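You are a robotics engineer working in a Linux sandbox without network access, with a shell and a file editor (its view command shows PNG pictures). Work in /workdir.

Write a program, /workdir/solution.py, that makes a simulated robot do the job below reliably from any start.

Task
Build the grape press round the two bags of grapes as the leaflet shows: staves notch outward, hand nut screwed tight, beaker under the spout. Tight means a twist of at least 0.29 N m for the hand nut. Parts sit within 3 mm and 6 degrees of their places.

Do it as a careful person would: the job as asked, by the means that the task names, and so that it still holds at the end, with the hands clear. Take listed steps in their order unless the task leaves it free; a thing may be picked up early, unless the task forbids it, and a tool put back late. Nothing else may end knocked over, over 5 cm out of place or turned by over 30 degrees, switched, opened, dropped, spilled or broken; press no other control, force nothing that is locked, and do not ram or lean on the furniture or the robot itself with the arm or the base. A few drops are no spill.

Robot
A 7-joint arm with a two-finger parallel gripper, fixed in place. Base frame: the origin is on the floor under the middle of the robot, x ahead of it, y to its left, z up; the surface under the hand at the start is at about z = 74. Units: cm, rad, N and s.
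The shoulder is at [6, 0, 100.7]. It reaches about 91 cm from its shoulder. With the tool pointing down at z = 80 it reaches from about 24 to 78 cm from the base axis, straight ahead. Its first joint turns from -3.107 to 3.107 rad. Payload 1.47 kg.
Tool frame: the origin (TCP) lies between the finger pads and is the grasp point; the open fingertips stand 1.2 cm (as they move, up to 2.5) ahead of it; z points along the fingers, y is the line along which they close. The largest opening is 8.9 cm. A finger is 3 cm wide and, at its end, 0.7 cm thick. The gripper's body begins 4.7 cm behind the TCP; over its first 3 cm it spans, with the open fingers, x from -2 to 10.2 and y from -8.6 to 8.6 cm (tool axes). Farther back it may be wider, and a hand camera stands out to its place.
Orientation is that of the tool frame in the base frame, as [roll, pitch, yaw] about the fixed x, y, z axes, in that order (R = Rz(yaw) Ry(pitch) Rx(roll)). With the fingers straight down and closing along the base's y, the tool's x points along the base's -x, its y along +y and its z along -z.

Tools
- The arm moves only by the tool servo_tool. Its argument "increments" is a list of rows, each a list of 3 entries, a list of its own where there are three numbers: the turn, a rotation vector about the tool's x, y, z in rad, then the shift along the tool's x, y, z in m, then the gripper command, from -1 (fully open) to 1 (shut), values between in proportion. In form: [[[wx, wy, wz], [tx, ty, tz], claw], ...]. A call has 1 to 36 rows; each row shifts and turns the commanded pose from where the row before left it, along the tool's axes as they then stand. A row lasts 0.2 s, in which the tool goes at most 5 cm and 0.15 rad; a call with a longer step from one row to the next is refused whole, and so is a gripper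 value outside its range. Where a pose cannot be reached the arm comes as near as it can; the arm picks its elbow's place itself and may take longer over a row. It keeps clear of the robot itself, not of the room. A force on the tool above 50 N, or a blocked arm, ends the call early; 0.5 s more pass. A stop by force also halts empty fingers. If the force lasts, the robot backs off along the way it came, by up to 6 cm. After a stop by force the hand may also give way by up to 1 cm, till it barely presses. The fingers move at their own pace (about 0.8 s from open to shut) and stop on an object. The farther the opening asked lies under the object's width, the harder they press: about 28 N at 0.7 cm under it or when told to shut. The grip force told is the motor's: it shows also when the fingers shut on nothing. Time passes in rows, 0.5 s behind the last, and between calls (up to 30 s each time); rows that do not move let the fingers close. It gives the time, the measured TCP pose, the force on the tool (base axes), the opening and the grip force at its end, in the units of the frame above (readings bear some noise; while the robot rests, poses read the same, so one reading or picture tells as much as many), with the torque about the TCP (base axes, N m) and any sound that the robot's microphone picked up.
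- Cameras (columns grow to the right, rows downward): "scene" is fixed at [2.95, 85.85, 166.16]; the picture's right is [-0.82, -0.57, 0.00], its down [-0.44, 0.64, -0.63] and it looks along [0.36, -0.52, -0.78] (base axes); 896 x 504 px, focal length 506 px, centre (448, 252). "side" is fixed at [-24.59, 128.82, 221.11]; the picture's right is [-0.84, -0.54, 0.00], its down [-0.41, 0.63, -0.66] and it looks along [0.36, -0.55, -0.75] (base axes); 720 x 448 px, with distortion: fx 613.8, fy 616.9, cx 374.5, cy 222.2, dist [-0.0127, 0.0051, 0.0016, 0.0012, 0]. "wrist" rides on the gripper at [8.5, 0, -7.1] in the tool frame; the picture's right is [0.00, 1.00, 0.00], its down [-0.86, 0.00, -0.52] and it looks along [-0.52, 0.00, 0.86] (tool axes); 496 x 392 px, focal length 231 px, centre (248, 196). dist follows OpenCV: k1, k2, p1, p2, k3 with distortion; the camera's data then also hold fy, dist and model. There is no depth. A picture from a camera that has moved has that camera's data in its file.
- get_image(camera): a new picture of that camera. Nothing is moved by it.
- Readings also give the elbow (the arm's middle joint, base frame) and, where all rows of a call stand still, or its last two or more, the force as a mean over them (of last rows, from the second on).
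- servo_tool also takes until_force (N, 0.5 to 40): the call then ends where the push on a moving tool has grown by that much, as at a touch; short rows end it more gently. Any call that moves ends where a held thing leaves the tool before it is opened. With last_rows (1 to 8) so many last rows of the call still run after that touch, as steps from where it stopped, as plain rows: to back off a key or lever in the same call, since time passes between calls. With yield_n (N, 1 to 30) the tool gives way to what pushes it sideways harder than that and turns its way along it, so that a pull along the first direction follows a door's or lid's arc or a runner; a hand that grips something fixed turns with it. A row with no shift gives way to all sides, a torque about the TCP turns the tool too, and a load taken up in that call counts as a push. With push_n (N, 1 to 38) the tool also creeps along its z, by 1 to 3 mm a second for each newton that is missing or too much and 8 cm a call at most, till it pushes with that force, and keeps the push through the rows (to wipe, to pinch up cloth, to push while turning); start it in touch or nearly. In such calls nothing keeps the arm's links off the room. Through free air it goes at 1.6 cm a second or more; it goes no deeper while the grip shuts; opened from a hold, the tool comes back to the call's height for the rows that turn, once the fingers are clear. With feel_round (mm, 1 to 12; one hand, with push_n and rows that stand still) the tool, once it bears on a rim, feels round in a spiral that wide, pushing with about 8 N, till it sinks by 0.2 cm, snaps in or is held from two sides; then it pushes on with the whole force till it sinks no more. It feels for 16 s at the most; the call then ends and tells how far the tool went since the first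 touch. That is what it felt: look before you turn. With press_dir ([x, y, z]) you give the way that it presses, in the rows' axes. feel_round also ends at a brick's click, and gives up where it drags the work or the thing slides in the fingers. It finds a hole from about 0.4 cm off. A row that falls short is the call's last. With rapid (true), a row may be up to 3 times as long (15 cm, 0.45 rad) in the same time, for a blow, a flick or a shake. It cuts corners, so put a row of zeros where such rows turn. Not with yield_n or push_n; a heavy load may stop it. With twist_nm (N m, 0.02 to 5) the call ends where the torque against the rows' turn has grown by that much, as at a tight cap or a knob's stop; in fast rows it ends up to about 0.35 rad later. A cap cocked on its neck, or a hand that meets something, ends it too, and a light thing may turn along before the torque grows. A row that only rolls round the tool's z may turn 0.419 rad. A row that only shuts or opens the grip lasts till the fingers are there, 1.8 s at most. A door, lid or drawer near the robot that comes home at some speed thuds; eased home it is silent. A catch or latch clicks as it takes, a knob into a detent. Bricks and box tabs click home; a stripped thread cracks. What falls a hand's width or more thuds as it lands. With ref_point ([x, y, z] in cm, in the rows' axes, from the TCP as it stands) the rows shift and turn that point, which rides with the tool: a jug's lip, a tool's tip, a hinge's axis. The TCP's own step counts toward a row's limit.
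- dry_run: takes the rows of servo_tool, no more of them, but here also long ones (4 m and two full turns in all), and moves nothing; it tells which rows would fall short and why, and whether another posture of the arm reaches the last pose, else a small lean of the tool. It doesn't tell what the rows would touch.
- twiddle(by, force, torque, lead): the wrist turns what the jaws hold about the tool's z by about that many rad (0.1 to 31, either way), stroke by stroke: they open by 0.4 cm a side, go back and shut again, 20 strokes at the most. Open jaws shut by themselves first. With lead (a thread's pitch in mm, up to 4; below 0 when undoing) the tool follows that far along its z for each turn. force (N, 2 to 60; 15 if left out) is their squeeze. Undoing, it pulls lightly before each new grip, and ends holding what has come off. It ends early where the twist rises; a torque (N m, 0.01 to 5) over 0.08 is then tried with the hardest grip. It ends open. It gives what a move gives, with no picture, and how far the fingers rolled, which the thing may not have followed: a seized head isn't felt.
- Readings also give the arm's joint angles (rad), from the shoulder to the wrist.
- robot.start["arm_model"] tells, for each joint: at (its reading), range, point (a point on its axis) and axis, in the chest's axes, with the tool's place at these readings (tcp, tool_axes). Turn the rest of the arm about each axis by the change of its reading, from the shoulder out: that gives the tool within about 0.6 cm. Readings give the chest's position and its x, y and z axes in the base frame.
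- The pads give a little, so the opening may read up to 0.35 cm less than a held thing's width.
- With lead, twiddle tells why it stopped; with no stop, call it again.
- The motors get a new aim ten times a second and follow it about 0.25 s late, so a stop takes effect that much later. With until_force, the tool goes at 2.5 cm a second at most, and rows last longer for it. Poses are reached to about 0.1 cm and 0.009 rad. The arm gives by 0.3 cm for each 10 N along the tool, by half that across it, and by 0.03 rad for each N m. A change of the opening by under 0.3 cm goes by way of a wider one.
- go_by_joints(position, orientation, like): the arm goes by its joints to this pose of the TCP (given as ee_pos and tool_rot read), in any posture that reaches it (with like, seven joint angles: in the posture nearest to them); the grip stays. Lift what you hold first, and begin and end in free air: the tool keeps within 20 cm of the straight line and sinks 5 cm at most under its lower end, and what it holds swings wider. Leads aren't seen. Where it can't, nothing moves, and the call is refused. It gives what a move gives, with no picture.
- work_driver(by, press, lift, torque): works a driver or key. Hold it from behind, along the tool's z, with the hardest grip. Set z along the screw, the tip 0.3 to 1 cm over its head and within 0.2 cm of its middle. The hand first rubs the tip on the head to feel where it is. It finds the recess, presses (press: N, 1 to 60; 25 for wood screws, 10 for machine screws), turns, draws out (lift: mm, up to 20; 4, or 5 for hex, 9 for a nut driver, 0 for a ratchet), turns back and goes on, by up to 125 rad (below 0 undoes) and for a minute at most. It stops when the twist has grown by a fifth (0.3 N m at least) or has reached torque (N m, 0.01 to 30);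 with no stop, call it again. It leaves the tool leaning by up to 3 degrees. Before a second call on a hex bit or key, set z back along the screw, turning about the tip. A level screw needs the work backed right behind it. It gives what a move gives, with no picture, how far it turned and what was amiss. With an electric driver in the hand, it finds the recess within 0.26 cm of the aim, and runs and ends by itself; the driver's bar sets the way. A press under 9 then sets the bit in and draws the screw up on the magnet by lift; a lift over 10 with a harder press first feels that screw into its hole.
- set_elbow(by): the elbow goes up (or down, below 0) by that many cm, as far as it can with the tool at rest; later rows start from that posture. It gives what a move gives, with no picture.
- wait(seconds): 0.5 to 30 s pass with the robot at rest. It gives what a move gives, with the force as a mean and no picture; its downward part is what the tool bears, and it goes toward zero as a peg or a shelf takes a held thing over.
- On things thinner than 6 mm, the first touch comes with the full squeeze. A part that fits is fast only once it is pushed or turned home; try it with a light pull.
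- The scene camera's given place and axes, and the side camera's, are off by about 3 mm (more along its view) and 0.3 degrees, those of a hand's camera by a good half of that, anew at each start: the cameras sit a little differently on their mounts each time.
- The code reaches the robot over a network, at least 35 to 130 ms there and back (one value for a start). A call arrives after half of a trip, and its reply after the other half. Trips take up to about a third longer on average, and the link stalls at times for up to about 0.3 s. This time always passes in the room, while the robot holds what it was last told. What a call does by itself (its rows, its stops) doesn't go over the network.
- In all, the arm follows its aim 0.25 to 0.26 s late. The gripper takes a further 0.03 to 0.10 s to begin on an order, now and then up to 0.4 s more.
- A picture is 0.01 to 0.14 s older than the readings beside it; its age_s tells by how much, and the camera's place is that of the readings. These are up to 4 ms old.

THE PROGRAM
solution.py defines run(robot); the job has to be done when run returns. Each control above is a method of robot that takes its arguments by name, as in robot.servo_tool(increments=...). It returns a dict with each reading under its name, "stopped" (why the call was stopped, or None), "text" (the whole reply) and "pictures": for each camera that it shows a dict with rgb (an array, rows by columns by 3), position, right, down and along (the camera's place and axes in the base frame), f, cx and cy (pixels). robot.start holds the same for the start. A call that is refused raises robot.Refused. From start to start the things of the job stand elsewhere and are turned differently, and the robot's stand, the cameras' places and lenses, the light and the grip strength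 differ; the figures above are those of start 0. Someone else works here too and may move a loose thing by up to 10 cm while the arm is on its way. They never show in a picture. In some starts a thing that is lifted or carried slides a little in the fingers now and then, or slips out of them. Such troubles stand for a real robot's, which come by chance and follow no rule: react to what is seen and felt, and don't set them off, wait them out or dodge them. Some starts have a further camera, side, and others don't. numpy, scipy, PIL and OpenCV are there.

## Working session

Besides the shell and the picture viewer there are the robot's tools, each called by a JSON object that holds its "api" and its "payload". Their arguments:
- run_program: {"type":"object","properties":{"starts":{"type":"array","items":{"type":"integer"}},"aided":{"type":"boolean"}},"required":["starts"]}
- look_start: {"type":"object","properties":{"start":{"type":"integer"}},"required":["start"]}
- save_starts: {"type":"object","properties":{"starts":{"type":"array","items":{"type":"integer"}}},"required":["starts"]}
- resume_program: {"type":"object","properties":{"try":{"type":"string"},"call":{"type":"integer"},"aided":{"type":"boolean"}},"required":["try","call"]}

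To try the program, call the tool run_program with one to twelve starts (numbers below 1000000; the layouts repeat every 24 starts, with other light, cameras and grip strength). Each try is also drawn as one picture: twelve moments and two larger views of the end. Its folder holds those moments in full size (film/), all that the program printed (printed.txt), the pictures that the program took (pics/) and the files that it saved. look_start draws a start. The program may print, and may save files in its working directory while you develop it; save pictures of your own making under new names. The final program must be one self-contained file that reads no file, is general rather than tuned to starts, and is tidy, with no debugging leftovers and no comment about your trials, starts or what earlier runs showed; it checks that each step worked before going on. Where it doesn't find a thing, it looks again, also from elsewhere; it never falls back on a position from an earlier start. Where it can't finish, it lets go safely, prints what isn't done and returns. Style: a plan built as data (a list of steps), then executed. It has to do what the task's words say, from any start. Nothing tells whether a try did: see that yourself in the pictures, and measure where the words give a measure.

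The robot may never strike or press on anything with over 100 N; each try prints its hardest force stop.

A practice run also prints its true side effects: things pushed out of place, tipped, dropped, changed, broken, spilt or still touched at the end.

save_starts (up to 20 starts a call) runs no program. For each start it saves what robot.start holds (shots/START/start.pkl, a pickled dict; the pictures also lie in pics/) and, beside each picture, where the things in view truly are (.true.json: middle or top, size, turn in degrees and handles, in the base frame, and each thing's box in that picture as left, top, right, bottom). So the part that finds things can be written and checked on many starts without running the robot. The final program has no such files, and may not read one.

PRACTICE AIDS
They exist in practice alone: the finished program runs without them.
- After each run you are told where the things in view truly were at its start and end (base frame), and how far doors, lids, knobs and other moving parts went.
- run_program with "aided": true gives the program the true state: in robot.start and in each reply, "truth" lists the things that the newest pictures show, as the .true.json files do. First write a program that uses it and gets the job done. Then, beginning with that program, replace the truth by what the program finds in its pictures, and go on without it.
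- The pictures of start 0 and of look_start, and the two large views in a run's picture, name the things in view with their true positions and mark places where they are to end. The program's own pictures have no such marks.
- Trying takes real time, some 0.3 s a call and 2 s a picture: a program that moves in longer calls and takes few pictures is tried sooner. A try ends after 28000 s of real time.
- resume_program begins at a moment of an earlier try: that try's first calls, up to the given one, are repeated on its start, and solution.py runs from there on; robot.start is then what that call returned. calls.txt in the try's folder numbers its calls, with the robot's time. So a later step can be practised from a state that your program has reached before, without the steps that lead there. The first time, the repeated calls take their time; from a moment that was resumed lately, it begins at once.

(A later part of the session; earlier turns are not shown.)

View /workdir/runs/014_start32/film.png

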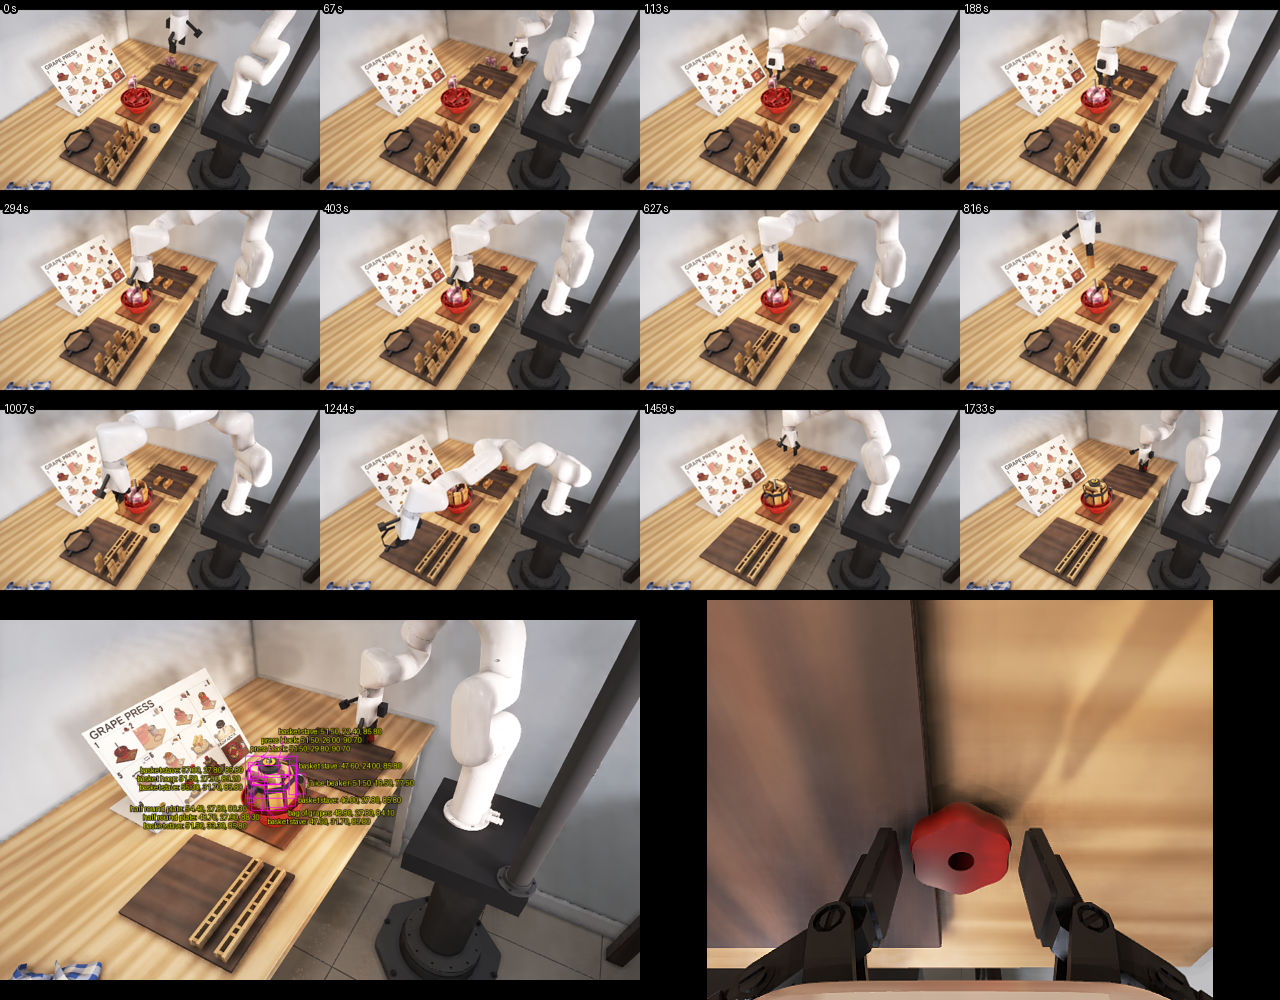

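```bash
cd /workdir; grep -E "^==|!!|^cpu" runs/014_start32/printed.txt | cut -c1-200; sed -n '/== hand nut/,$p' runs/014_start32/printed.txt | cut -c1-420
```

```text
== beaker under the spout (call 23, cpu 22)
== bag 1 (call 50, cpu 25)
== bag 2 (call 79, cpu 33)
== stave 1 (call 109, cpu 40)
  !! Trouble the stave does not go in
  !! Trouble the stave does not go in
== stave 2 (call 330, cpu 53)
== stave 3 (call 360, cpu 55)
== stave 4 (call 392, cpu 58)
  !! Trouble the stave does not go in
  !! Trouble the stave does not go in
== stave 5 (call 598, cpu 70)
  !! Trouble the stave does not go in
== stave 6 (call 722, cpu 76)
== stave 7 (call 767, cpu 78)
== stave 8 (call 792, cpu 80)
== hoop (call 817, cpu 82)
== half plate 1 (call 866, cpu 105)
== half plate 2 (call 896, cpu 108)
== block 1 (call 926, cpu 111)
== block 2 (call 956, cpu 114)
== disc (call 984, cpu 116)
== washer (call 1014, cpu 119)
== hand nut (call 1040, cpu 120)
  !! Trouble the fingers missed the hand nut
  !! Trouble the fingers missed the hand nut
  !! Trouble the fingers missed the hand nut
  !! Trouble the fingers missed the hand nut
  !! Trouble the fingers missed the hand nut
  !! Trouble the fingers missed the hand nut
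  !! Trouble the fingers missed the hand nut
  !! Trouble it did not work out in several attempts
cpu 124                                                                                                                                                                                                 
== hand nut (call 1040, cpu 120)
  #1041 go_by  t1592 T[46.43 -6.10 13.22] u-2,-1v y153.7 F[ 1.  -0.5  0.3] o3.23  
  #1042 PIC 291
  #1043 go_by  t1597 T[47.55 -6.73 13.21] u2,3v y-26.1 F[ 0.   0.6 -0.4] o3.23  
  #1044 PIC 292
    settle hand nut: [47.03 -6.39 0.05] u-9,23 y88.6 trust 0.72 moved [0.05 0.05] each [0.81 0.62]
    grip w 4.6 [47.00 -6.31 3.72] u9,-23v y88.6 tip [0.  0.  1.3] cost 0.64
  #1045 servo3  t1599 T[47.54 -6.73 13.22] u2,3v y-25.9 F[-0.3 -0.1  0.4] o6.24  
  #1046 go_by  t1602 T[46.94 -6.22 10.66] u10,-21v y88.7 F[0.1 0.6 0.5] o6.24  
  #1047 go_by  t1603 T[46.95 -6.18 8.17] u10,-23v y88.6 F[1.1 0.4 0.1] o6.24  
  #1048 PIC 293
    settle hand nut: [47.01 -6.39 0.03] u4,27 y89.4 trust 0.72 moved [0.02 0.02] each [0.79 0.61 0.73]
  #1049 servo10 u6 t1606 T[47.05 -6.32 3.72] u-4,-31v y89.2 F[ 0.1 -0.5 -0.4] o6.24  
  #1050 servo3  t1607 T[47.04 -6.34 3.69] u-4,-31v y89.2 F[-0.7 -0.8  0.4] o5.32  
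  #1051 servo3  t1609 T[47.04 -6.34 3.69] u-4,-33v y89.2 F[-0.1 -0.2 -0.8] o6.25  
  !! Trouble the fingers missed the hand nut
hand nut: the fingers missed the hand nut
  #1052 servo10 u12 t1611 T[46.91 -6.24 8.18] u11,-21v y88.7 F[-0.3  0.7  0. ] o6.25  
  #1053 go_by  t1612 T[46.93 -6.22 10.65] u11,-21v y88.7 F[0.3 1.2 0.9] o6.25  
  #1054 go_by  t1614 T[46.43 -6.04 13.22] u-0,-0v y153.9 F[ 0.6 -0.3 -0.1] o6.25  
  #1055 PIC 294
  #1056 go_by  t1618 T[47.55 -6.66 13.25] u-2,1v y-26.2 F[-0.9  0.1 -0.1] o6.25  
  #1057 PIC 295
    settle hand nut: [46.96 -6.38 0.10] u-5,15 y89.3 trust 0.76 moved [0.08 0.01] each [0.82 0.68]
    grip w 4.6 [46.94 -6.33 3.77] u5,-15v y89.3 tip [0.  0.  1.3] cost 0.64
  #1058 servo3  t1620 T[47.56 -6.66 13.24] u-1,1v y-26.1 F[-0.9  1.  -0.6] o6.25  
  #1059 go_by  t1623 T[46.90 -6.23 10.63] u7,-12v y89.4 F[ 0.  -0.6 -0.2] o6.25  
  #1060 go_by  t1624 T[46.95 -6.27 8.24] u6,-14v y89.3 F[-0.8 -0.5 -0.5] o6.25  
  #1061 PIC 296
    settle hand nut: [46.97 -6.36 0.07] u-4,10 y89.9 trust 0.72 moved [0.04 0.01] each [0.81 0.68 0.66]
  #1062 servo10 u6 t1626 T[46.96 -6.34 3.77] u7,-14v y89.8 F[0.5 0.3 1. ] o6.25  
  #1063 servo3  t1628 T[46.97 -6.34 3.80] u6,-12v y89.8 F[-0.2 -0.1  0.5] o5.3  
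  #1064 servo3  t1629 T[46.97 -6.34 3.80] u6,-12v y89.8 F[ 0.1 -0.1 -0.2] o6.24  
  !! Trouble the fingers missed the hand nut
hand nut: the fingers missed the hand nut
  #1065 servo10 u12 t1632 T[46.94 -6.28 8.28] u6,-12v y89.3 F[ 0.2 -0.2 -0.4] o6.24  
  #1066 go_by  t1633 T[46.91 -6.31 10.61] u8,-11v y89.3 F[ 0.1 -0.1 -0.1] o6.24  
  #1067 go_by  t1635 T[46.34 -6.02 13.34] u1,1v y153.9 F[0.  0.6 0.2] o6.24  
  #1068 PIC 297
  #1069 go_by  t1639 T[47.48 -6.67 13.29] u-2,1v y-26.2 F[ 0.2 -0.1  0.4] o6.24  
  #1070 PIC 298
    settle hand nut: [46.89 -6.39 0.09] u0,22 y89.4 trust 0.75 moved [0.07 0.01] each [0.84 0.64]
    grip w 4.6 [46.89 -6.30 3.75] u-0,-22v y89.4 tip [0.  0.  1.3] cost 0.64
  #1071 servo3  t1641 T[47.48 -6.67 13.28] u-2,1v y-26.2 F[ 0.4  0.5 -0.8] o6.24  
  #1072 go_by  t1644 T[46.92 -6.20 10.55] u1,-24v y89.1 F[ 0.4 -0.5  0.1] o6.24  
  #1073 go_by  t1644 T[46.92 -6.16 8.29] u1,-24v y89.1 F[-0.5  0.3 -0.2] o6.24  
  #1074 PIC 299
    settle hand nut: [46.90 -6.35 0.07] u-1,14 y89.9 trust 0.72 moved [0.04 0.01] each [0.82 0.62 0.7 ]
  #1075 servo10 u6 t1647 T[46.89 -6.29 3.76] u-4,-15v y89.6 F[0.6 1.4 0.1] o6.24  
  #1076 servo3  t1649 T[46.90 -6.29 3.77] u-2,-16v y90.0 F[ 0.  -0.4 -0.5] o5.33  
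  #1077 servo3  t1650 T[46.91 -6.29 3.77] u-4,-16v y90.0 F[ 0.1  0.3 -0.6] o6.22  
  !! Trouble the fingers missed the hand nut
hand nut: the fingers missed the hand nut
  #1078 servo10 u12 t1653 T[46.85 -6.20 8.28] u1,-23v y89.5 F[0.2 0.4 0.5] o6.22  
  #1079 go_by  t1654 T[46.88 -6.21 10.64] u1,-23v y89.5 F[-0.4  0.   0.2] o6.22  
  #1080 go_by  t1656 T[46.28 -6.04 13.25] u3,0v y154.0 F[ 0.4  0.7 -0.8] o6.22  
  #1081 PIC 300
  #1082 go_by  t1660 T[47.43 -6.68 13.25] u3,1v y-25.9 F[-0.4 -0.2  0. ] o6.22  
  #1083 PIC 301
    settle hand nut: [46.82 -6.35 0.08] u-6,15 y89.3 trust 0.74 moved [0.08 0.01] each [0.82 0.65]
    grip w 4.6 [46.79 -6.29 3.75] u6,-15v y89.3 tip [0.  0.  1.3] cost 0.64
  #1084 servo3  t1661 T[47.43 -6.68 13.26] u3,1v y-25.8 F[-0.4 -0.2  0.7] o6.22  
  #1085 go_by  t1664 T[46.79 -6.20 10.65] u6,-12v y89.5 F[ 0.7 -0.8 -0.2] o6.22  
  #1086 go_by  t1665 T[46.78 -6.22 8.26] u4,-12v y89.4 F[0.6 0.2 0.5] o6.22  
  #1087 PIC 302
    settle hand nut: [46.81 -6.33 0.07] u1,14 y90.2 trust 0.72 moved [0.02 0.02] each [0.81 0.64 0.69]
  #1088 servo10 u6 t1668 T[46.76 -6.33 3.78] u4,-14v y89.9 F[ 0.6  0.2 -0.1] o6.22  
  #1089 servo3  t1670 T[46.80 -6.26 3.83] u-3,-14v y90.3 F[-0.1 -1.9  2.6] o5.34  
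  #1090 servo3  t1671 T[46.80 -6.31 3.75] u-3,-14v y90.3 F[ 0.5  0.4 -0.1] o6.22  
  !! Trouble the fingers missed the hand nut
hand nut: the fingers missed the hand nut
  #1091 servo10 u12 t1674 T[46.75 -6.22 8.25] u6,-14v y89.4 F[ 0.3 -0.2 -0.2] o6.22  
  #1092 go_by  t1674 T[46.74 -6.20 10.58] u5,-12v y89.4 F[-0.1  0.5  0.1] o6.22  
  #1093 go_by  t1677 T[46.20 -5.99 13.28] u2,3v y154.3 F[-0.2  0.  -0.2] o6.22  
  #1094 PIC 303
  #1095 go_by  t1681 T[47.34 -6.65 13.22] u-2,0v y-25.9 F[0.3 0.4 0. ] o6.22  
  #1096 PIC 304
    settle hand nut: [46.74 -6.36 0.11] u-3,25 y89.9 trust 0.75 moved [0.08 0.02] each [0.84 0.63]
    grip w 4.6 [46.73 -6.26 3.78] u3,-25v y89.9 tip [0.  0.  1.3] cost 0.64
  #1097 servo3  t1682 T[47.34 -6.65 13.23] u-2,0v y-25.9 F[-0.1 -0.5 -0.7] o6.22  
  #1098 go_by  t1685 T[46.73 -6.20 10.59] u2,-23v y89.8 F[-0.6  0.  -0.1] o6.22  
  #1099 go_by  t1686 T[46.73 -6.16 8.25] u2,-25v y89.7 F[ 0.1  0.3 -0.8] o6.22  
  #1100 PIC 305
    settle hand nut: [46.73 -6.34 0.09] u6,24 y90.5 trust 0.75 moved [0.03 0.01] each [0.83 0.64 0.75]
  #1101 servo10 u6 t1689 T[46.69 -6.29 3.82] u-6,-28v y90.3 F[-0.5  0.2 -0.5] o6.22  
  #1102 servo3  t1690 T[46.70 -6.28 3.84] u-4,-28v y90.3 F[ 0.4  0.  -0.2] o5.32  
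  #1103 servo3  t1692 T[46.70 -6.28 3.84] u-4,-28v y90.3 F[-1.   0.3  0.1] o6.21  
  !! Trouble the fingers missed the hand nut
hand nut: the fingers missed the hand nut
  #1104 servo10 u12 t1694 T[46.71 -6.20 8.31] u2,-23v y89.7 F[ 0.1  0.7 -1.1] o6.21  
  #1105 go_by  t1695 T[46.69 -6.21 10.60] u2,-21v y89.7 F[ 0.1 -0.7 -0.3] o6.21  
  #1106 go_by  t1697 T[46.18 -6.00 13.32] u0,0v y154.3 F[-0.4 -0.3 -0.4] o6.21  
  #1107 PIC 306
  #1108 go_by  t1702 T[47.31 -6.66 13.29] u-0,4v y-25.9 F[-0.2  0.1 -0.5] o6.21  
  #1109 PIC 307
    settle hand nut: [46.66 -6.32 0.09] u-6,5 y89.7 trust 0.75 moved [0.09 0.02] each [0.83 0.65]
    grip w 4.6 [46.64 -6.31 3.75] u6,-5v y89.7 tip [0.  0.  1.3] cost 0.64
  #1110 servo3  t1703 T[47.30 -6.65 13.29] u-0,4v y-25.8 F[-0.3  0.3 -0.3] o6.21  
  #1111 go_by  t1706 T[46.60 -6.28 10.59] u6,-0v y89.7 F[-0.2  0.5 -0.4] o6.21  
  #1112 go_by  t1707 T[46.64 -6.23 8.28] u4,-2v y89.6 F[ 0.3 -0.3  0.2] o6.21  
  #1113 PIC 308
    settle hand nut: [46.64 -6.34 0.07] u4,20 y90.4 trust 0.74 moved [0.03 0.02] each [0.79 0.66 0.74]
  #1114 servo10 u6 t1710 T[46.62 -6.25 3.74] u-2,-21v y90.1 F[ 0.1  0.3 -0.3] o6.21  
  #1115 servo3  t1711 T[46.63 -6.24 3.76] u-1,-21v y90.6 F[-0.1  0.   0.3] o5.33  
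  #1116 servo3  t1712 T[46.63 -6.24 3.76] u-1,-21v y90.6 F[ 0.1  0.1 -0.1] o6.22  
  !! Trouble the fingers missed the hand nut
hand nut: the fingers missed the hand nut
  #1117 servo10 u12 t1715 T[46.64 -6.33 8.31] u4,-7v y89.6 F[ 0.2 -0.1  1. ] o6.22  
  #1118 go_by  t1716 T[46.61 -6.31 10.53] u4,-7v y89.6 F[ 0.3 -0.1 -0.5] o6.22  
  #1119 go_by  t1718 T[46.06 -5.95 13.32] u1,1v y154.4 F[-0.2 -0.8 -0.3] o6.22  
  #1120 PIC 309
  #1121 go_by  t1722 T[47.20 -6.62 13.28] u0,0v y-25.7 F[-0.1  0.  -0.3] o6.22  
  #1122 PIC 310
    settle hand nut: [46.57 -6.30 0.08] u-9,3 y89.9 trust 0.75 moved [0.09 0.  ] each [0.83 0.65]
    grip w 4.6 [46.54 -6.29 3.74] u9,-3v y89.9 tip [0.  0.  1.3] cost 0.64
  #1123 servo3  t1724 T[47.20 -6.62 13.28] u0,0v y-25.7 F[ 0.6 -0.3 -1.1] o6.22  
  #1124 go_by  t1727 T[46.49 -6.32 10.61] u9,-7v y90.0 F[-0.3 -0.3  0.3] o6.22  
  #1125 go_by  t1728 T[46.52 -6.30 8.22] u9,-6v y90.0 F[-0.3 -1.3  0.7] o6.22  
  #1126 PIC 311
    settle hand nut: [46.57 -6.33 0.08] u-3,13 y90.0 trust 0.74 moved [0.02 0.01] each [0.83 0.65 0.71]
  #1127 servo9 u6 t1730 T[46.50 -6.32 3.79] u2,-9v y89.9 F[0.1 0.7 0.9] o6.22  
  #1128 servo3  t1732 T[46.51 -6.33 3.79] u2,-9v y89.9 F[ 0.6  0.3 -0.3] o5.3  
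  #1129 servo3  t1733 T[46.51 -6.33 3.79] u2,-9v y89.9 F[0.4 0.3 0.2] o6.24  
  !! Trouble the fingers missed the hand nut
hand nut: the fingers missed the hand nut
  !! Trouble it did not work out in several attempts
Traceback (most recent call last):
  File "solution.py", line 1633, in run
    try: _run(robot)
         ~~~~^^^^^^^
  File "solution.py", line 1575, in run
    worker.do(step)
    ~~~~~~~~~^^^^^^
  File "solution.py", line 1591, in g
    r=f(self,*a,**k)
  File "solution.py", line 1568, in do
    raise Trouble("it did not work out in several attempts")
<run_path>.Trouble: it did not work out in several attempts

cpu 124                                                                                                                                                                                                                                                                                                                                                                                                                             
```

```bash
cd /workdir && sed -n '/== stave 1/,/== stave 2/p' runs/014_start32/printed.txt | cut -c1-170 | head -60; echo ...; sed -n '/== stave 1/,/== hoop/p' runs/014_start32/printed.txt | grep -E " u4 |^==|!!" | sed -E 's/servo[0-9]+ u4 t[0-9]+ //; s/STOP stopped in row//; s/: touch//' | cut -c1-100 | awk 'NR>14'
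```

```text
== stave 1 (call 109, cpu 40)
  #110 go_by  t198 T[4.37 -7.51 23.85] u-379,45v y78.3 F[-0.7  0.4  0. ] o4.15  
  #111 go_by  t200 T[-18.96 -6.70 22.84] u5,2v y-152.4 F[ 0.2  0.  -0.1] o4.15  
  #112 go_by  t201 T[-18.94 -6.64 17.57] u5,3v y-152.6 F[ 0.1 -0.3  0.5] o4.15  
  #113 PIC 35
  #114 go_by  t205 T[-15.65 -7.86 17.13] u-187,161v y49.7 F[ 0.4 -0.2 -0.6] o4.15  
  #115 PIC 36
    settle stave: [-18.30 -6.38 1.10] u-0,0 y3.5 trust 0.57 moved [0.05 0.  ] each [0.64 0.48]
    grip w 0.6 [-18.31 -6.23 11.01] u0,-0v y-176.5 tip [0.   0.15 7.45] cost 0.35
  #116 servo3  t207 T[-15.65 -7.86 17.15] u-187,161v y49.7 F[-0.2  0.1  0.9] o2.2  
  #117 go_by  t210 T[-18.30 -6.19 15.53] u2,-2v y-176.6 F[ 0.2 -0.2  0.4] o2.2  
  #118 PIC 37
    settle stave: [-18.33 -6.40 1.10] u-0,0 y3.8 trust 0.60 moved [0.03 0.  ] each [0.66 0.46 0.64]
  #119 servo9 u6 t213 T[-18.31 -6.28 11.00] u2,-4v y-176.2 F[0.2 0.3 0. ] o2.2  
  #120 servo3  t214 T[-18.32 -6.28 11.00] u2,-4v y-176.2 F[ 0.8  0.1 -0.2] o0.61  
  #121 servo8 u12 t217 L[-18.33 -6.42 5.11] u-0,4 y3.8 F[-0.2 -0.5 -0.1] o0.61  
  #122 PIC 38
    held: change [0.002, 0.009, 0.054, -0.001, -0.007, 0.002] [0.81 0.81] [-18.27 -6.40 5.06] u-7,3 y3.7
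  #123 go_by  t218 L[-18.19 -6.36 12.50] u-7,3 y3.7 F[-0.1 -0.2  0.4] o0.61  
  #124 go_by  t220 L[0.04 -5.45 14.14] u-0,1 y0.3 F[ 0.6 -0.6  0.1] o0.61  
  #125 PIC 39
    held: change [0.001, -0.005, -0.01, 0.003, 0.001, -0.001] [0.83 0.83] [0.03 -5.48 14.15] u1,4 y0.4
  #126 servo10 u6 t222 L[0.04 -5.46 9.67] u1,2 y-0.1 F[ 1.  -0.4 -1.6] o0.61  
  #127 PIC 40
    held: change [-0.002, -0.001, -0.067, -0.0, 0.003, -0.0] [0.73 0.73] [0.01 -5.47 9.74] u4,2 y-0.1
  #128 servo1 u10 t223 L[0.00 -5.47 9.64] u4,2 y-0.1 F[ 0.1  0.2 -0.8] o0.61  
  #129 servo22 u4 t225 L[0.01 -5.42 8.94] u4,2 y-0.1 F[-0.1 -0.2 -0.5] o0.61 STOP stopped in row 8: touch 
  #130 servo2 u15 t226 L[-0.09 -5.49 9.65] u4,2 y-0.1 F[-1.3 -0.5 -0.8] o0.61  
  #131 PIC 41
    held: change [0.0, 0.0, -0.023, 0.003, 0.001, -0.001] [0.73 0.73] [-0.09 -5.51 9.67] u5,5 y-0.1
  #132 servo1 u10 t227 L[0.06 -5.43 9.65] u-2,2 y-0.1 F[-0.6  0.4 -0.3] o0.61  
  #133 servo22 u4 t231 L[0.07 -5.45 7.58] u-2,-0 y-0.1 F[-0.6  0.6  0.9] o0.61 STOP stopped in row 16: touch 
  #134 servo5 u15 t233 L[0.10 -5.51 9.53] u-2,2 y-0.1 F[-0.9 -0.3  0.6] o0.61  
  #135 PIC 42
    held: change [0.002, 0.002, -0.001, -0.003, 0.001, -0.0] [0.77 0.77] [0.09 -5.49 9.53] u-2,-1 y-0.0
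  #136 servo1 u10 t234 L[-0.08 -5.47 9.61] u-2,-1 y-0.0 F[-0.7  0.5 -0.7] o0.61  
  #137 servo22 u4 t235 L[0.01 -5.44 8.95] u-4,-1 y-0.0 F[ 0.1 -0.4  0.8] o0.61 STOP stopped in row 6: touch 
  #138 servo2 u15 t236 L[-0.16 -5.40 9.69] u-2,-3 y-0.0 F[-0.5  0.8 -1.1] o0.61  
  #139 PIC 43
    held: change [0.001, -0.0, -0.007, 0.001, -0.003, -0.001] [0.77 0.77] [-0.14 -5.41 9.70] u-5,-2 y-0.0
  #140 servo1 u10 t237 L[0.02 -5.37 9.62] u-5,0 y-0.0 F[-0.3  0.4  0.1] o0.61  
  #141 servo22 u4 t239 L[0.04 -5.42 8.99] u-7,0 y-0.0 F[-1.1  0.1 -0.4] o0.61 STOP stopped in row 7: touch 
  #142 servo2 u15 t240 L[0.05 -5.43 9.58] u-5,0 y-0.0 F[-0.1  0.1  0.2] o0.61  
  #143 PIC 44
    held: change [0.002, 0.001, -0.007, 0.001, 0.003, 0.0] [0.77 0.77] [0.02 -5.44 9.59] u-1,2 y-0.0
  #144 servo1 u10 t241 L[-0.04 -5.58 9.65] u-1,2 y-0.0 F[ 0.3  0.  -0.1] o0.61  
  #145 servo22 u4 t245 L[-0.02 -5.48 7.56] u-1,-2 y-0.0 F[ 0.  -1.  -0.2] o0.61 STOP stopped in row 16: touch 
  #146 servo5 u15 t247 L[0.05 -5.54 9.64] u-1,2 y-0.0 F[ 0.4  0.4 -0.3] o0.61  
  #147 PIC 45
    held: change [0.002, -0.001, 0.004, -0.004, -0.001, 0.0] [0.75 0.75] [0.06 -5.50 9.63] u-2,-3 y-0.0
  #148 servo1 u10 t248 L[0.16 -5.45 9.58] u-2,-3 y-0.0 F[ 0.5 -0.2 -0.2] o0.61  
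  #149 servo22 u4 t251 L[0.07 -5.41 7.57] u0,-5 y-0.0 F[-0.3  0.5  0.1] o0.61 STOP stopped in row 16: touch 
  #150 servo5 u15 t253 L[0.17 -5.44 9.65] u-2,-3 y-0.0 F[-1.  -0.4 -1.3] o0.61  
  #151 PIC 46
    held: change [0.002, -0.0, 0.001, 0.002, 0.0, -0.001] [0.76 0.76] [0.16 -5.46 9.65] u-2,-0 y0.0
  #152 servo1 u10 t254 L[-0.16 -5.39 9.64] u-2,-0 y0.0 F[-0.4  0.1 -1.3] o0.61  
  #153 servo22 u4 t256 L[-0.14 -5.41 9.12] u-3,-0 y0.0 F[ 0.  -0.5  0.2] o0.61 STOP stopped in row 5: touch 
  #154 servo1 u15 t256 L[-0.13 -5.40 9.67] u-2,-0 y0.0 F[ 0.5  0.4 -0.1] o0.61  
  #155 PIC 47
    held: change [0.001, 0.001, -0.004, -0.0, -0.002, 0.001] [0.77 0.77] [-0.11 -5.40 9.68] u-4,-1 y-0.0
...
  #181 L[0.10 -5.45 7.60] u12,-0 y0.3 F[-1.6  2.9  1.9] o0.61  16 
  #185 L[-0.37 -5.39 9.26] u-1,-1 y-0.0 F[-1.6 -0.4  0.3] o0.61  5 
  !! Trouble the stave does not go in
  #195 L[-18.32 -6.36 1.13] u-1,-0 y3.2 F[-0.3  0.7  1. ] o0.61  20 
  #216 L[0.01 -5.45 7.59] u0,-1 y-0.0 F[ 0.  -0.4 -0.4] o0.58  16 
  #220 L[0.06 -5.44 7.58] u-0,-0 y0.0 F[-0.6  0.1  0.7] o0.58  16 
  #224 L[-0.02 -5.40 9.03] u-2,1 y0.1 F[ 0.4 -0.8 -0.1] o0.58  6 
  #228 L[0.01 -5.37 8.96] u-3,1 y0.1 F[ 0.3  0.4 -0.3] o0.58  7 
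  #232 L[-0.01 -5.45 7.52] u3,-5 y0.1 F[ 0.3  0.  -0.5] o0.58  17 
  #236 L[0.05 -5.41 7.56] u4,-4 y0.1 F[ 0.1  1.4 -0.7] o0.58  16 
  #240 L[-0.16 -5.33 9.19] u2,-1 y0.1 F[ 0.1 -0.8 -0.8] o0.58  6 
  #244 L[0.02 -5.37 9.15] u1,2 y0.1 F[-1.  -0.4  0.6] o0.58  5 
  #248 L[-0.03 -5.44 9.04] u0,-1 y0.0 F[-0.1 -1.6  0. ] o0.58  7 
  #252 L[-0.10 -5.33 9.10] u-2,-1 y0.0 F[-0.2 -0.3  0.7] o0.58  6 
  #256 L[0.02 -5.51 7.52] u1,-2 y0.0 F[-0.7 -0.2  0.7] o0.58  17 
  #260 L[0.14 -5.37 9.10] u3,-4 y0.0 F[ 0.4  0.8 -0.3] o0.58  7 
  #264 L[-0.22 -5.35 9.24] u2,-3 y0.0 F[-0.5 -0.9  0.9] o0.58  5 
  #268 L[0.34 -5.35 9.33] u-3,-3 y0.0 F[-0.1  0.3  0.7] o0.58  4 
  #272 L[-0.35 -5.39 9.32] u1,-3 y0.0 F[-1.2 -0.8 -0.5] o0.58  5 
  !! Trouble the stave does not go in
  #282 L[-18.40 -6.36 1.24] u2,-3 y3.3 F[-0.4 -0.6  1. ] o0.58  20 
  #303 L[0.00 -5.39 8.98] u1,5 y-0.0 F[-0.1 -0.2 -0.6] o0.59  7 
  #307 L[0.04 -5.41 8.93] u-2,7 y0.0 F[-0.2  0.1  0.6] o0.59  8 
  #311 L[-0.13 -5.42 9.11] u4,1 y0.0 F[ 0.9 -0.5  0.4] o0.59  7 
  #315 L[-0.06 -5.32 9.08] u-1,-1 y0.1 F[-0.4  0.1 -0.1] o0.59  5 
  #319 L[-0.04 -5.41 9.03] u0,-1 y0.1 F[ 0.4 -0.6  0.7] o0.59  7 
  #323 L[0.09 -5.41 7.49] u2,-5 y0.1 F[-0.9  0.  -0.3] o0.59  17 
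== stave 2 (call 330, cpu 53)
  #349 L[3.87 -3.81 7.52] u-3,-0 y45.1 F[0.6 0.6 0.9] o0.6  16 
  #353 L[3.87 -3.79 7.48] u2,-3 y45.2 F[ 0.  -0.9  0.4] o0.6  17 
== stave 3 (call 360, cpu 55)
  #381 L[5.45 -0.03 8.89] u2,1 y89.7 F[ 0.4 -0.9 -0.8] o0.59  8 
  #385 L[5.41 -0.00 7.48] u3,-1 y90.1 F[ 0.1 -0.6  0.7] o0.59  17 
== stave 4 (call 392, cpu 58)
  #413 L[3.82 3.85 7.58] u1,5 y134.9 F[ 0.7  0.  -0.1] o0.59  17 
  #417 L[3.90 3.85 7.57] u1,4 y135.0 F[-0.3 -0.7  0.6] o0.59  17 
  #421 L[3.85 3.84 7.59] u-1,4 y134.9 F[0.5 0.4 0. ] o0.59  16 
  #425 L[3.88 3.91 7.55] u0,3 y134.8 F[-0.1  0.  -0.3] o0.59  16 
  #429 L[3.82 3.82 9.00] u-3,-1 y134.8 F[0.3 0.  0. ] o0.59  7 
  #433 L[3.88 3.83 7.56] u8,-1 y135.1 F[ 1.6  0.2 -0.1] o0.59  16 
  #437 L[3.84 3.85 8.96] u-0,2 y135.0 F[-0.5 -0.9 -0.7] o0.59  7 
  #441 L[3.90 3.81 7.53] u2,5 y135.0 F[ 0.  -0.2  0.1] o0.59  17 
  #445 L[3.76 3.90 9.09] u1,1 y135.0 F[ 1.  -0.2 -0.2] o0.59  6 
  #449 L[3.86 3.87 8.95] u2,6 y135.1 F[ 0.2 -0.3  0.3] o0.59  7 
  #453 L[3.81 3.77 7.63] u2,-0 y135.0 F[ 0.7 -1.3  0. ] o0.59  16 
  #457 L[3.90 3.81 7.58] u5,-9 y134.9 F[0.5 0.4 0.9] o0.59  16 
  #461 L[3.68 4.03 9.27] u4,-3 y135.0 F[-0.2 -0.8  0.2] o0.59  5 
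  #465 L[3.91 3.78 8.77] u10,-8 y134.9 F[ 3.2  1.6 -1.2] o0.59  8 
  #469 L[3.63 4.12 9.31] u0,-2 y134.9 F[-0.6 -1.  -0.1] o0.59  4 
  !! Trouble the stave does not go in
  #480 L[-18.35 -6.39 1.16] u2,1 y3.2 F[-0.4 -0.1  0.9] o0.59  20 
  #502 L[3.83 3.88 9.03] u5,-0 y135.1 F[ 0.1 -1.7 -0.5] o0.61  7 
  #506 L[3.85 3.84 7.58] u3,0 y135.1 F[ 1.2 -0.5  0.4] o0.61  16 
  #510 L[3.80 3.92 9.14] u1,0 y135.1 F[ 0.2 -0.6  0. ] o0.61  6 
  #514 L[3.88 3.90 9.07] u1,2 y135.0 F[-0.4 -0.5 -0.7] o0.61  7 
  #518 L[3.71 3.86 9.17] u2,3 y135.0 F[-0.7 -0.7  0.1] o0.61  6 
  #522 L[3.91 3.83 7.57] u6,2 y135.1 F[ 0.8 -0.1  0.3] o0.61  17 
  #526 L[3.74 4.03 9.27] u-2,-2 y135.0 F[ 0.6 -0.2  0.9] o0.61  5 
  #530 L[3.93 3.86 7.62] u-2,5 y134.9 F[-0.4  0.6  0.7] o0.61  17 
  #534 L[3.68 3.88 9.21] u-1,2 y135.0 F[-1.  -0.1  0. ] o0.61  6 
  #538 L[3.85 4.00 9.17] u-3,4 y134.9 F[ 0.4  0.  -0.6] o0.61  5 
  #542 L[3.80 3.77 7.63] u1,5 y135.1 F[ 1.  -1.   0.1] o0.61  17 
  #546 L[3.91 3.83 7.55] u-1,-1 y135.1 F[0.3 0.3 0.4] o0.61  17 
  #550 L[3.57 4.19 9.27] u0,0 y135.2 F[-0.2  0.3  0.6] o0.61  6 
  #554 L[3.88 3.81 7.53] u6,-1 y135.2 F[ 1.1 -0.8 -0.1] o0.61  17 
  #558 L[3.39 4.29 9.27] u4,-3 y135.2 F[-0.4  0.5 -0.2] o0.61  4 
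  !! Trouble the stave does not go in
  #569 L[-18.38 -6.37 1.21] u-2,-1 y3.3 F[ 0.  -0.1 -0.4] o0.61  20 
  #591 L[3.85 3.85 7.47] u1,-0 y134.9 F[-0.1 -2.  -0.6] o0.57  17 
== stave 5 (call 598, cpu 70)
  #618 L[0.01 5.44 9.05] u-2,-0 y179.9 F[-0.1 -0.1 -0.4] o0.6  7 
  #622 L[0.03 5.44 9.04] u-2,2 y-180.0 F[ 0.7  0.  -1.2] o0.6  7 
  #626 L[0.07 5.41 7.73] u0,6 y-179.9 F[1.5 0.6 1.7] o0.6  16 
  #630 L[0.01 5.38 7.83] u2,1 y-179.9 F[ 0.4 -0.3  1.1] o0.6  15 
  #634 L[0.02 5.57 9.29] u3,1 y-179.9 F[-0.4  0.  -0.8] o0.6  5 
  #638 L[-0.15 5.54 9.27] u1,1 y-179.8 F[ 0.4 -0.5  0.2] o0.6  6 
  #642 L[0.09 5.45 9.13] u2,2 y180.0 F[0.1 0.  0. ] o0.6  6 
  #646 L[-0.00 5.36 7.81] u-3,5 y-180.0 F[ 1.5 -1.1  1.4] o0.6  15 
  #650 L[0.13 5.54 9.27] u-4,4 y180.0 F[-0.2  0.   0.6] o0.6  5 
  #654 L[0.13 5.43 8.92] u-2,5 y180.0 F[-0.2  0.4  0. ] o0.6  8 
  #658 L[-0.09 5.71 9.23] u1,-2 y179.9 F[0.  0.8 1.2] o0.6  5 
  #662 L[-0.20 5.52 9.01] u-1,5 y-180.0 F[ 0.3 -0.3  0.7] o0.6  6 
  #666 L[0.25 5.50 9.14] u-2,2 y-180.0 F[-0.8 -0.2  0. ] o0.6  7 
  #670 L[-0.27 5.52 9.08] u-4,-1 y180.0 F[-0.7  0.   0.3] o0.6  6 
  #674 L[0.41 5.61 9.17] u-2,-3 y-180.0 F[-1.  -0.8 -0.4] o0.6  7 
  !! Trouble the stave does not go in
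  #685 L[-18.35 -6.39 1.15] u-3,1 y3.4 F[ 0.8  0.4 -0.2] o0.6  21 
  #707 L[-0.05 5.50 8.94] u-2,0 y-179.9 F[ 0.2 -0.2  0.5] o0.61  8 
  #711 L[-0.05 5.46 7.56] u-1,2 y179.9 F[1.2 0.5 0.7] o0.61  17 
  #715 L[0.02 5.52 7.44] u3,3 y180.0 F[-0.2  0.1  0. ] o0.61  18 
== stave 6 (call 722, cpu 76)
  #740 L[-3.85 3.81 7.52] u1,2 y-135.0 F[0.9 0.2 1.4] o0.61  17 
  #744 L[-3.91 3.82 7.54] u2,1 y-135.0 F[-0.1  0.9  0.6] o0.61  17 
  #748 L[-3.86 3.83 7.51] u2,4 y-134.9 F[-0.4 -0.4  0.5] o0.61  16 
  #752 L[-3.82 3.84 7.52] u-1,-0 y-134.9 F[-0.1  0.7  1.1] o0.61  17 
  #756 L[-3.93 3.91 8.98] u2,-3 y-134.8 F[-0.4  0.1 -0.3] o0.61  8 
  #760 L[-3.87 3.83 7.49] u-4,-5 y-134.9 F[1.4 0.2 0.4] o0.61  17 
== stave 7 (call 767, cpu 78)
  #785 L[-5.54 -0.07 7.19] u5,3 y-90.1 F[ 0.3 -0.4  0.4] o0.6  18 
== stave 8 (call 792, cpu 80)
  #810 L[-3.83 -3.89 7.17] u0,-2 y-44.9 F[-0.3  0.1  1.1] o0.6  20 
== hoop (call 817, cpu 82)
```

```bash
cd /workdir && sed -n '/== stave 1/,/== hoop/p' runs/014_start32/printed.txt | grep -E "^==|grip w|settle stave: \[-?[0-9]\.|servo3  t[0-9]+ T\[-?[0-9]\." | cut -c1-150; sed -n '/== hoop/,/== hand nut/p' runs/014_start32/printed.txt | grep -E "^==|grip w|settle|held| u4 |servo3 " | cut -c1-150
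```

```text
== stave 1 (call 109, cpu 40)
    grip w 0.6 [-18.31 -6.23 11.01] u0,-0v y-176.5 tip [0.   0.15 7.45] cost 0.35
    grip w 0.6 [-18.31 -6.22 11.01] u0,-0v y-176.8 tip [0.   0.15 7.45] cost 0.35
    grip w 0.6 [-18.40 -6.21 11.01] u0,-0v y-176.6 tip [0.   0.15 7.45] cost 0.35
  #324 servo3  t472 T[0.06 -5.29 17.38] u-14,9v y179.9 F[ 0.3 -0.8  0.4] o0.82  
    settle stave: [0.13 -5.34 7.20] u-9,-11 y-0.0 trust 0.64 moved [0.3  0.01] each [0.68 0.55]
== stave 2 (call 330, cpu 53)
    grip w 0.6 [-17.95 -12.46 11.01] u0,-0v y-176.7 tip [0.   0.15 7.45] cost 0.35
  #354 servo3  t522 T[3.72 -3.64 17.42] u-12,3v y-134.9 F[ 0.4 -0.2  0.6] o0.81  
    settle stave: [4.01 -3.80 7.17] u-21,-10 y45.2 trust 0.55 moved [0.35 0.02] each [0.41 0.67]
== stave 3 (call 360, cpu 55)
    grip w 0.6 [-24.52 -6.65 11.01] u0,-0v y3.3 tip [0.   0.15 7.45] cost 0.35
  #386 servo3  t572 T[5.28 -0.07 17.42] u-2,9v y90.5 F[-0.4 -1.1 -0.4] o0.79  
    settle stave: [5.36 0.01 7.21] u12,-3 y90.3 trust 0.73 moved [0.27 0.01] each [0.64 0.8 ]
== stave 4 (call 392, cpu 58)
    grip w 0.6 [-24.16 -12.84 11.01] u0,-0v y3.4 tip [0.   0.15 7.45] cost 0.35
    grip w 0.6 [-18.29 -6.24 11.01] u0,-0v y3.6 tip [0.   0.15 7.45] cost 0.35
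    grip w 0.6 [-18.37 -6.25 11.01] u0,-0v y3.7 tip [0.   0.15 7.45] cost 0.35
  #592 servo3  t867 T[3.84 3.66 17.44] u-14,12v y135.0 F[0.2 0.1 1.3] o0.83  
    settle stave: [3.86 3.94 7.17] u2,-14 y135.0 trust 0.68 moved [0.31 0.01] each [0.68 0.67]
== stave 5 (call 598, cpu 70)
    grip w 0.6 [-30.74 -7.02 11.01] u0,-0v y-176.7 tip [0.   0.15 7.45] cost 0.35
    grip w 0.6 [-18.37 -6.31 11.01] u0,-0v y-176.8 tip [0.   0.15 7.45] cost 0.35
  #716 servo3  t1031 T[0.12 5.35 17.35] u-7,-18v y-0.3 F[-0.2 -0.3  1.3] o0.82  
    settle stave: [0.08 5.43 7.21] u-12,1 y179.7 trust 0.69 moved [0.26 0.02] each [0.56 0.76]
== stave 6 (call 722, cpu 76)
    grip w 0.6 [-30.31 -13.22 11.01] u0,-0v y-176.7 tip [0.   0.15 7.45] cost 0.35
  #761 servo3  t1110 T[-3.81 3.58 17.44] u5,-8v y45.1 F[0.2 1.2 1.5] o0.81  
    settle stave: [-3.88 3.83 7.32] u7,4 y-135.0 trust 0.59 moved [0.17 0.01] each [0.53 0.62]
== stave 7 (call 767, cpu 78)
    grip w 0.6 [-36.05 -7.35 11.31] u-258,-13v y-177.1 tip [0.18 0.15 7.84] cost 0.57
  #786 servo3  t1153 T[-5.37 -0.95 17.44] u-1,264v y90.0 F[-0.2  0.2 -0.6] o0.8  
    settle stave: [-5.37 -0.03 7.23] u-11,1 y-90.5 trust 0.63 moved [0.18 0.02] each [0.73 0.25]
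== stave 8 (call 792, cpu 80)
    grip w 0.6 [-36.03 -13.55 11.31] u-258,-14v y-177.0 tip [-0.14  0.15  7.84] cost 0.54
  #811 servo3  t1201 T[-3.38 -4.16 17.42] u-184,185v y135.1 F[-0.1  0.1  0. ] o0.8  
    settle stave: [-3.72 -3.75 7.20] u-11,-10 y-44.9 trust 0.77 moved [0.18 0.01] each [0.79 0.69]
== hoop (call 817, cpu 82)
== hoop (call 817, cpu 82)
    settle hoop: [-32.11 10.62 1.10] u-0,0 y-163.8 trust 0.78 moved [0.06 0.  ] each [0.78 0.77]
    grip w 0.28 [-34.22 5.09 4.14] u-438,241v y151.2 tip [4.43 3.86 0.93] cost 0.92
  #822 servo3  t1235 T[-26.78 7.00 14.53] u-376,-47v y92.4 F[ 0.5  1.  -0.1] o1.87  
    settle hoop: [-32.09 10.63 1.10] u-0,0 y-163.8 trust 0.78 moved [0.02 0.  ] each [0.81 0.75 0.76]
  #827 servo3  t1242 T[-34.20 5.12 4.15] u-440,243v y151.2 F[1.4 0.6 0.6] o0.34  
    held: change [-0.02, 0.003, -0.007, 0.009, 0.002, 0.004] [0.79 0.79] [-32.12 10.56 4.99] u6,11 y-163.8
    held: change [0.016, -0.002, -0.059, 0.008, 0.002, 0.001] [0.8 0.8] [-26.02 4.03 5.16] u6,1 y-179.7
    held: change [-0.02, 0.006, 0.026, -0.001, -0.0, -0.0] [0.78 0.78] [-26.00 3.99 1.97] u5,2 y-179.7
  #837 servo12 u4 t1255 L[-26.08 3.98 1.10] u4,-0 y-179.7 F[0.5 0.  0. ] o0.34 STOP stopped in row 10: touch 
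  #838 servo3  t1256 T[-29.66 -0.76 4.11] u-342,365v y135.7 F[-0.1 -0.3  1.1] o0.64  
    settle hoop: [-26.15 3.95 1.10] u-0,0 y-179.6 trust 0.80 moved [0.08 0.  ] each [0.76 0.83]
    grip w 1.12 [-18.42 4.00 3.83] u0,-0v y-179.6 tip [7.73 0.   0.24] cost 1.67
  #845 servo3  t1269 T[-23.63 2.57 13.49] u-184,168v y69.5 F[-0.2  0.1  0.5] o2.76  
    settle hoop: [-26.15 3.96 1.10] u-0,0 y0.3 trust 0.78 moved [0.01 0.  ] each [0.76 0.83 0.73]
  #850 servo3  t1277 T[-18.39 3.98 3.84] u-3,-2v y-179.4 F[0.2 0.3 0.5] o1.21  
    held: change [-0.01, 0.001, -0.069, -0.001, -0.008, 0.005] [0.81 0.81] [-26.07 3.90 5.00] u-13,3 y0.3
    held: change [-0.006, -0.003, 0.009, -0.003, 0.003, -0.003] [0.87 0.87] [0.05 -0.00 22.42] u3,-1 y0.1
    held: change [-0.004, -0.004, 0.001, -0.002, -0.001, -0.001] [0.87 0.87] [-0.02 -0.06 17.00] u1,-0 y0.2
  #859 servo22 u4 t1292 L[-0.07 -0.00 14.46] u3,-2 y0.2 F[-0.3 -0.2  0.1] o1.21 STOP stopped in row 20: touch 
  #860 servo3  t1293 T[7.69 0.04 17.11] u-12,-4v y-179.8 F[ 0.1  0.7 -0.4] o1.4  
    settle hoop: [-0.03 0.05 14.30] u-8,12 y-0.0 trust 0.74 moved [0.18 0.02] each [0.75 0.72]
== half plate 1 (call 866, cpu 105)
    settle plate: [25.79 2.20 1.11] u-0,0 y-0.1 trust 0.86 moved [0.03 0.  ] each [0.86 0.85]
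    grip w 6.16 [25.79 0.80 4.65] u0,-0v y89.9 tip [-0.   -1.4   1.42] cost 2.25
  #871 servo3  t1315 T[26.36 2.29 14.34] u-3,1v y2.3 F[0.1 0.1 0.1] o7.74  
    settle plate: [25.82 2.21 1.10] u-0,0 y0.0 trust 0.83 moved [0.03 0.  ] each [0.86 0.8  0.8 ]
  #876 servo3  t1323 T[25.76 0.80 4.74] u-2,-2v y89.9 F[-0.3  0.   0.6] o6.23  
    held: change [-0.017, -0.002, -0.007, -0.001, 0.014, 0.001] [0.77 0.77] [25.79 2.21 5.02] u1,-14 y-0.1
    held: change [0.01, 0.004, 0.027, 0.001, -0.016, -0.004] [0.74 0.74] [0.00 4.08 19.00] u2,15 y0.1
    held: change [-0.01, -0.002, 0.005, -0.001, -0.015, 0.003] [0.72 0.72] [0.02 2.60 16.89] u-1,17 y-0.1
  #887 servo31 u4 t1341 L[0.03 2.74 12.98] u-3,1 y-0.1 F[ 0.4 -0.4  1. ] o6.23 STOP stopped in row 29: touch 
  #888 servo3  t1342 T[-0.08 1.27 16.60] u2,14v y89.9 F[ 0.5 -0.4  0.5] o6.48  
    settle plate: [0.03 2.80 12.98] u-1,-20 y0.0 trust 0.74 moved [0.07 0.02] each [0.75 0.73]
== half plate 2 (call 896, cpu 108)
    settle plate: [26.00 -4.51 1.11] u-0,0 y-2.9 trust 0.85 moved [0.02 0.  ] each [0.86 0.82]
    grip w 6.16 [25.93 -5.91 4.65] u0,-0v y87.1 tip [-0.   -1.4   1.42] cost 2.25
  #901 servo3  t1369 T[26.64 -4.34 14.33] u2,1v y2.6 F[ 0.   0.1 -0.6] o7.79  
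    settle plate: [26.01 -4.52 1.11] u-0,0 y-2.8 trust 0.84 moved [0.01 0.  ] each [0.85 0.82 0.81]
  #906 servo3  t1376 T[25.99 -5.88 4.67] u4,-2v y87.0 F[-0.2 -0.4  0. ] o6.19  
    held: change [-0.004, -0.004, -0.001, -0.001, -0.0, 0.001] [0.81 0.81] [26.03 -4.58 5.14] u-4,1 y-3.0
    held: change [0.006, 0.003, -0.029, 0.003, -0.012, -0.003] [0.8 0.8] [-0.07 -4.03 19.01] u-4,-8 y179.9
    held: change [0.004, 0.003, 0.002, 0.001, 0.003, 0.0] [0.85 0.85] [0.05 -2.64 16.91] u-1,4 y179.9
  #917 servo31 u4 t1395 L[-0.02 -2.61 13.04] u1,-1 y179.8 F[ 0.9 -0.3  0.1] o6.19 STOP stopped in row 28: touch 
  #918 servo3  t1396 T[-0.01 -1.23 16.57] u-4,-7v y-90.3 F[ 0.6 -0.6 -0.3] o6.48  
    settle plate: [0.01 -2.66 13.01] u-2,-2 y179.9 trust 0.74 moved [0.06 0.  ] each [0.67 0.81]
== block 1 (call 926, cpu 111)
    settle block: [13.71 -14.20 0.01] u-0,0 y103.6 trust 0.81 moved [0.04 0.  ] each [0.8 0.8]
    grip w 7.8 [13.71 -14.20 2.72] u0,-0v y-166.4 tip [0. 0. 1.] cost 0.62
  #931 servo3  t1420 T[14.27 -13.94 12.99] u-0,-4v y24.4 F[0.  0.9 0.2] o8.89  
    settle block: [13.71 -14.20 0.01] u-0,0 y103.6 trust 0.78 moved [0.01 0.  ] each [0.8  0.8  0.71]
  #937 servo3  t1430 T[13.73 -14.19 2.72] u4,0v y-166.4 F[ 1.6  0.5 -0.2] o7.8  
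    held: change [0.001, 0.001, 0.027, -0.002, -0.007, 0.001] [0.6 0.6] [13.66 -14.19 4.06] u-6,-3 y103.5
    held: change [-0.003, 0.001, -0.148, 0.0, -0.054, -0.002] [0.65 0.76] [2.91 0.06 20.27] u-59,2 y90.4
    held: change [-0.007, 0.001, 0.014, -0.001, -0.003, -0.001] [0.81 0.81] [2.82 0.03 20.05] u-2,-1 y90.2
    held: change [-0.002, 0.002, -0.004, -0.002, 0.012, 0.001] [0.66 0.66] [1.85 -0.01 16.89] u11,-1 y90.1
  #949 servo14 u4 t1444 L[1.86 0.02 15.76] u-1,-4 y90.0 F[-0.5  0.9  0. ] o7.8 STOP stopped in row 11: touch 
  #950 servo3  t1445 T[1.87 -0.01 18.36] u-47,-1v y180.0 F[-0.4  0.2 -0.1] o8.09  
  #952 servo3 u12 t1449 T[2.93 -0.04 22.79] u-47,-1v y180.0 F[-0.7 -0.3  0. ] o8.09  
    settle block: [1.85 0.00 15.58] u-10,3 y90.1 trust 0.83 moved [0.19 0.01] each [0.83 0.8 ]
== block 2 (call 956, cpu 114)
    settle block: [39.36 15.11 0.01] u-0,0 y-177.5 trust 0.67 moved [0.05 0.  ] each [0.7  0.61]
    grip w 7.8 [39.36 15.11 2.72] u0,-0v y92.5 tip [-0.  -0.   1.2] cost 0.62
  #961 servo3  t1465 T[40.03 14.89 13.00] u-1,2v y-10.8 F[ 0.2 -0.2 -0.1] o8.88  
    settle block: [39.37 15.10 2.21] u0,-0v y2.7 trust 0.74 moved [0.01 0.  ] each [0.71 0.63 0.82]
  #966 servo3  t1473 T[39.38 15.13 2.83] u4,0v y92.7 F[-0.1  0.9  2.2] o7.8  
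    held: change [-0.003, 0.001, 0.031, -0.001, 0.016, 0.001] [0.68 0.68] [39.29 15.08 6.09] u4,16v y2.6
    held: change [0.001, 0.002, 0.026, 0.0, -0.026, -0.001] [0.64 0.64] [-2.86 0.05 22.22] u27,0v y89.9
    held: change [-0.009, -0.005, -0.07, 0.002, -0.042, 0.002] [0.89 0.89] [-1.84 0.04 19.19] u38,-2v y89.9
  #977 servo14 u4 t1488 L[-1.85 0.03 17.85] u0,2v y90.0 F[1.  0.  0.1] o7.8 STOP stopped in row 12: touch 
  #978 servo3  t1489 T[-1.81 0.03 18.45] u-52,4v y-180.0 F[0.6 0.7 0.6] o8.08  
  #980 servo3 u12 t1493 T[-2.85 -0.00 23.02] u-51,4v y-180.0 F[ 0.5 -0.4 -0.4] o8.08  
    settle block: [-1.94 0.02 17.83] u27,-5v y89.7 trust 0.86 moved [0.1  0.03] each [0.79 0.91]
== disc (call 984, cpu 116)
    settle disc: [-7.21 -15.32 0.00] u-0,0 y91.1 trust 0.89 moved [0.03 0.08] each [0.87 0.89]
    grip w 5.56 [-7.21 -15.32 2.44] u0,-0v y136.1 tip [0.  0.  0.2] cost 1.47
  #992 servo3  t1510 T[-6.58 -15.08 12.47] u0,-1v y26.8 F[-0.3  0.7  0.9] o7.23  
    settle disc: [-7.22 -15.32 0.00] u-0,0 y136.1 trust 0.87 moved [0.01 0.  ] each [0.86 0.89 0.81]
  #998 servo3  t1519 T[-7.22 -15.30 2.47] u1,1v y136.2 F[0.7 0.  0.8] o5.45  
    held: change [-0.001, -0.002, 0.063, 0.001, -0.006, 0.0] [0.81 0.81] [-7.16 -15.32 3.89] u-5,4 y136.2
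    held: change [-0.001, -0.006, -0.007, 0.002, -0.006, 0.0] [0.75 0.75] [0.04 0.05 23.33] u-0,3 y120.2
    held: change [-0.002, -0.002, 0.002, 0.001, -0.0, 0.0] [0.78 0.78] [-0.02 -0.03 21.52] u1,4 y120.3
  #1007 servo30 u4 t1533 L[-0.04 0.06 17.77] u1,7 y120.3 F[ 0.7 -0.9 -1. ] o5.45 STOP stopped in row 28: touch 
  #1008 servo3  t1534 T[-0.05 0.09 20.29] u-3,9v y119.8 F[ 0.  -0.8 -0.2] o5.89  
    settle disc: [-0.03 0.05 17.71] u-33,-16 y123.3 trust 0.77 moved [0.06 0.07] each [0.68 0.82]
== washer (call 1014, cpu 119)
    settle washer: [30.64 -14.79 1.11] u-0,0 y89.3 trust 0.91 moved [0.03 0.01] each [0.89 0.9 ]
    grip w 3 [30.64 -14.79 3.74] u0,-0v y89.3 tip [-0.    0.    0.46] cost 3.34
  #1019 servo3  t1553 T[31.22 -14.91 13.31] u-2,2v y-5.1 F[-0.7  0.8  0.8] o4.59  
    settle washer: [30.64 -14.78 1.71] u0,-0v y-91.4 trust 0.92 moved [0.01 0.01] each [0.89 0.91 0.89]
  #1024 servo3  t1561 T[30.58 -14.81 3.83] u2,-2v y88.5 F[-0.2  0.2  0.7] o2.96  
    held: change [-0.005, 0.002, -0.032, 0.0, 0.003, 0.0] [0.78 0.78] [30.57 -14.76 5.71] u1,3v y-91.5
    held: change [0.0, -0.0, -0.007, 0.002, -0.002, -0.0] [0.76 0.76] [0.08 -0.02 23.93] u-2,-5v y-60.2
    held: change [-0.0, 0.002, 0.006, 0.001, 0.002, 0.0] [0.78 0.78] [-0.04 0.02 22.12] u-5,1v y-59.8
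  #1033 servo22 u4 t1575 L[-0.02 0.01 19.61] u-5,1v y-59.8 F[-0.4 -0.3 -0.5] o2.96 STOP stopped in row 19: touch 
  #1034 servo3  t1576 T[-0.02 -0.00 21.70] u5,-9v y120.2 F[ 0.  -0.8 -0.1] o3.23  
    settle washer: [-0.01 -0.00 19.60] u-6,14v y-57.0 trust 0.89 moved [0.02 0.05] each [0.86 0.89]
== hand nut (call 1040, cpu 120)
```

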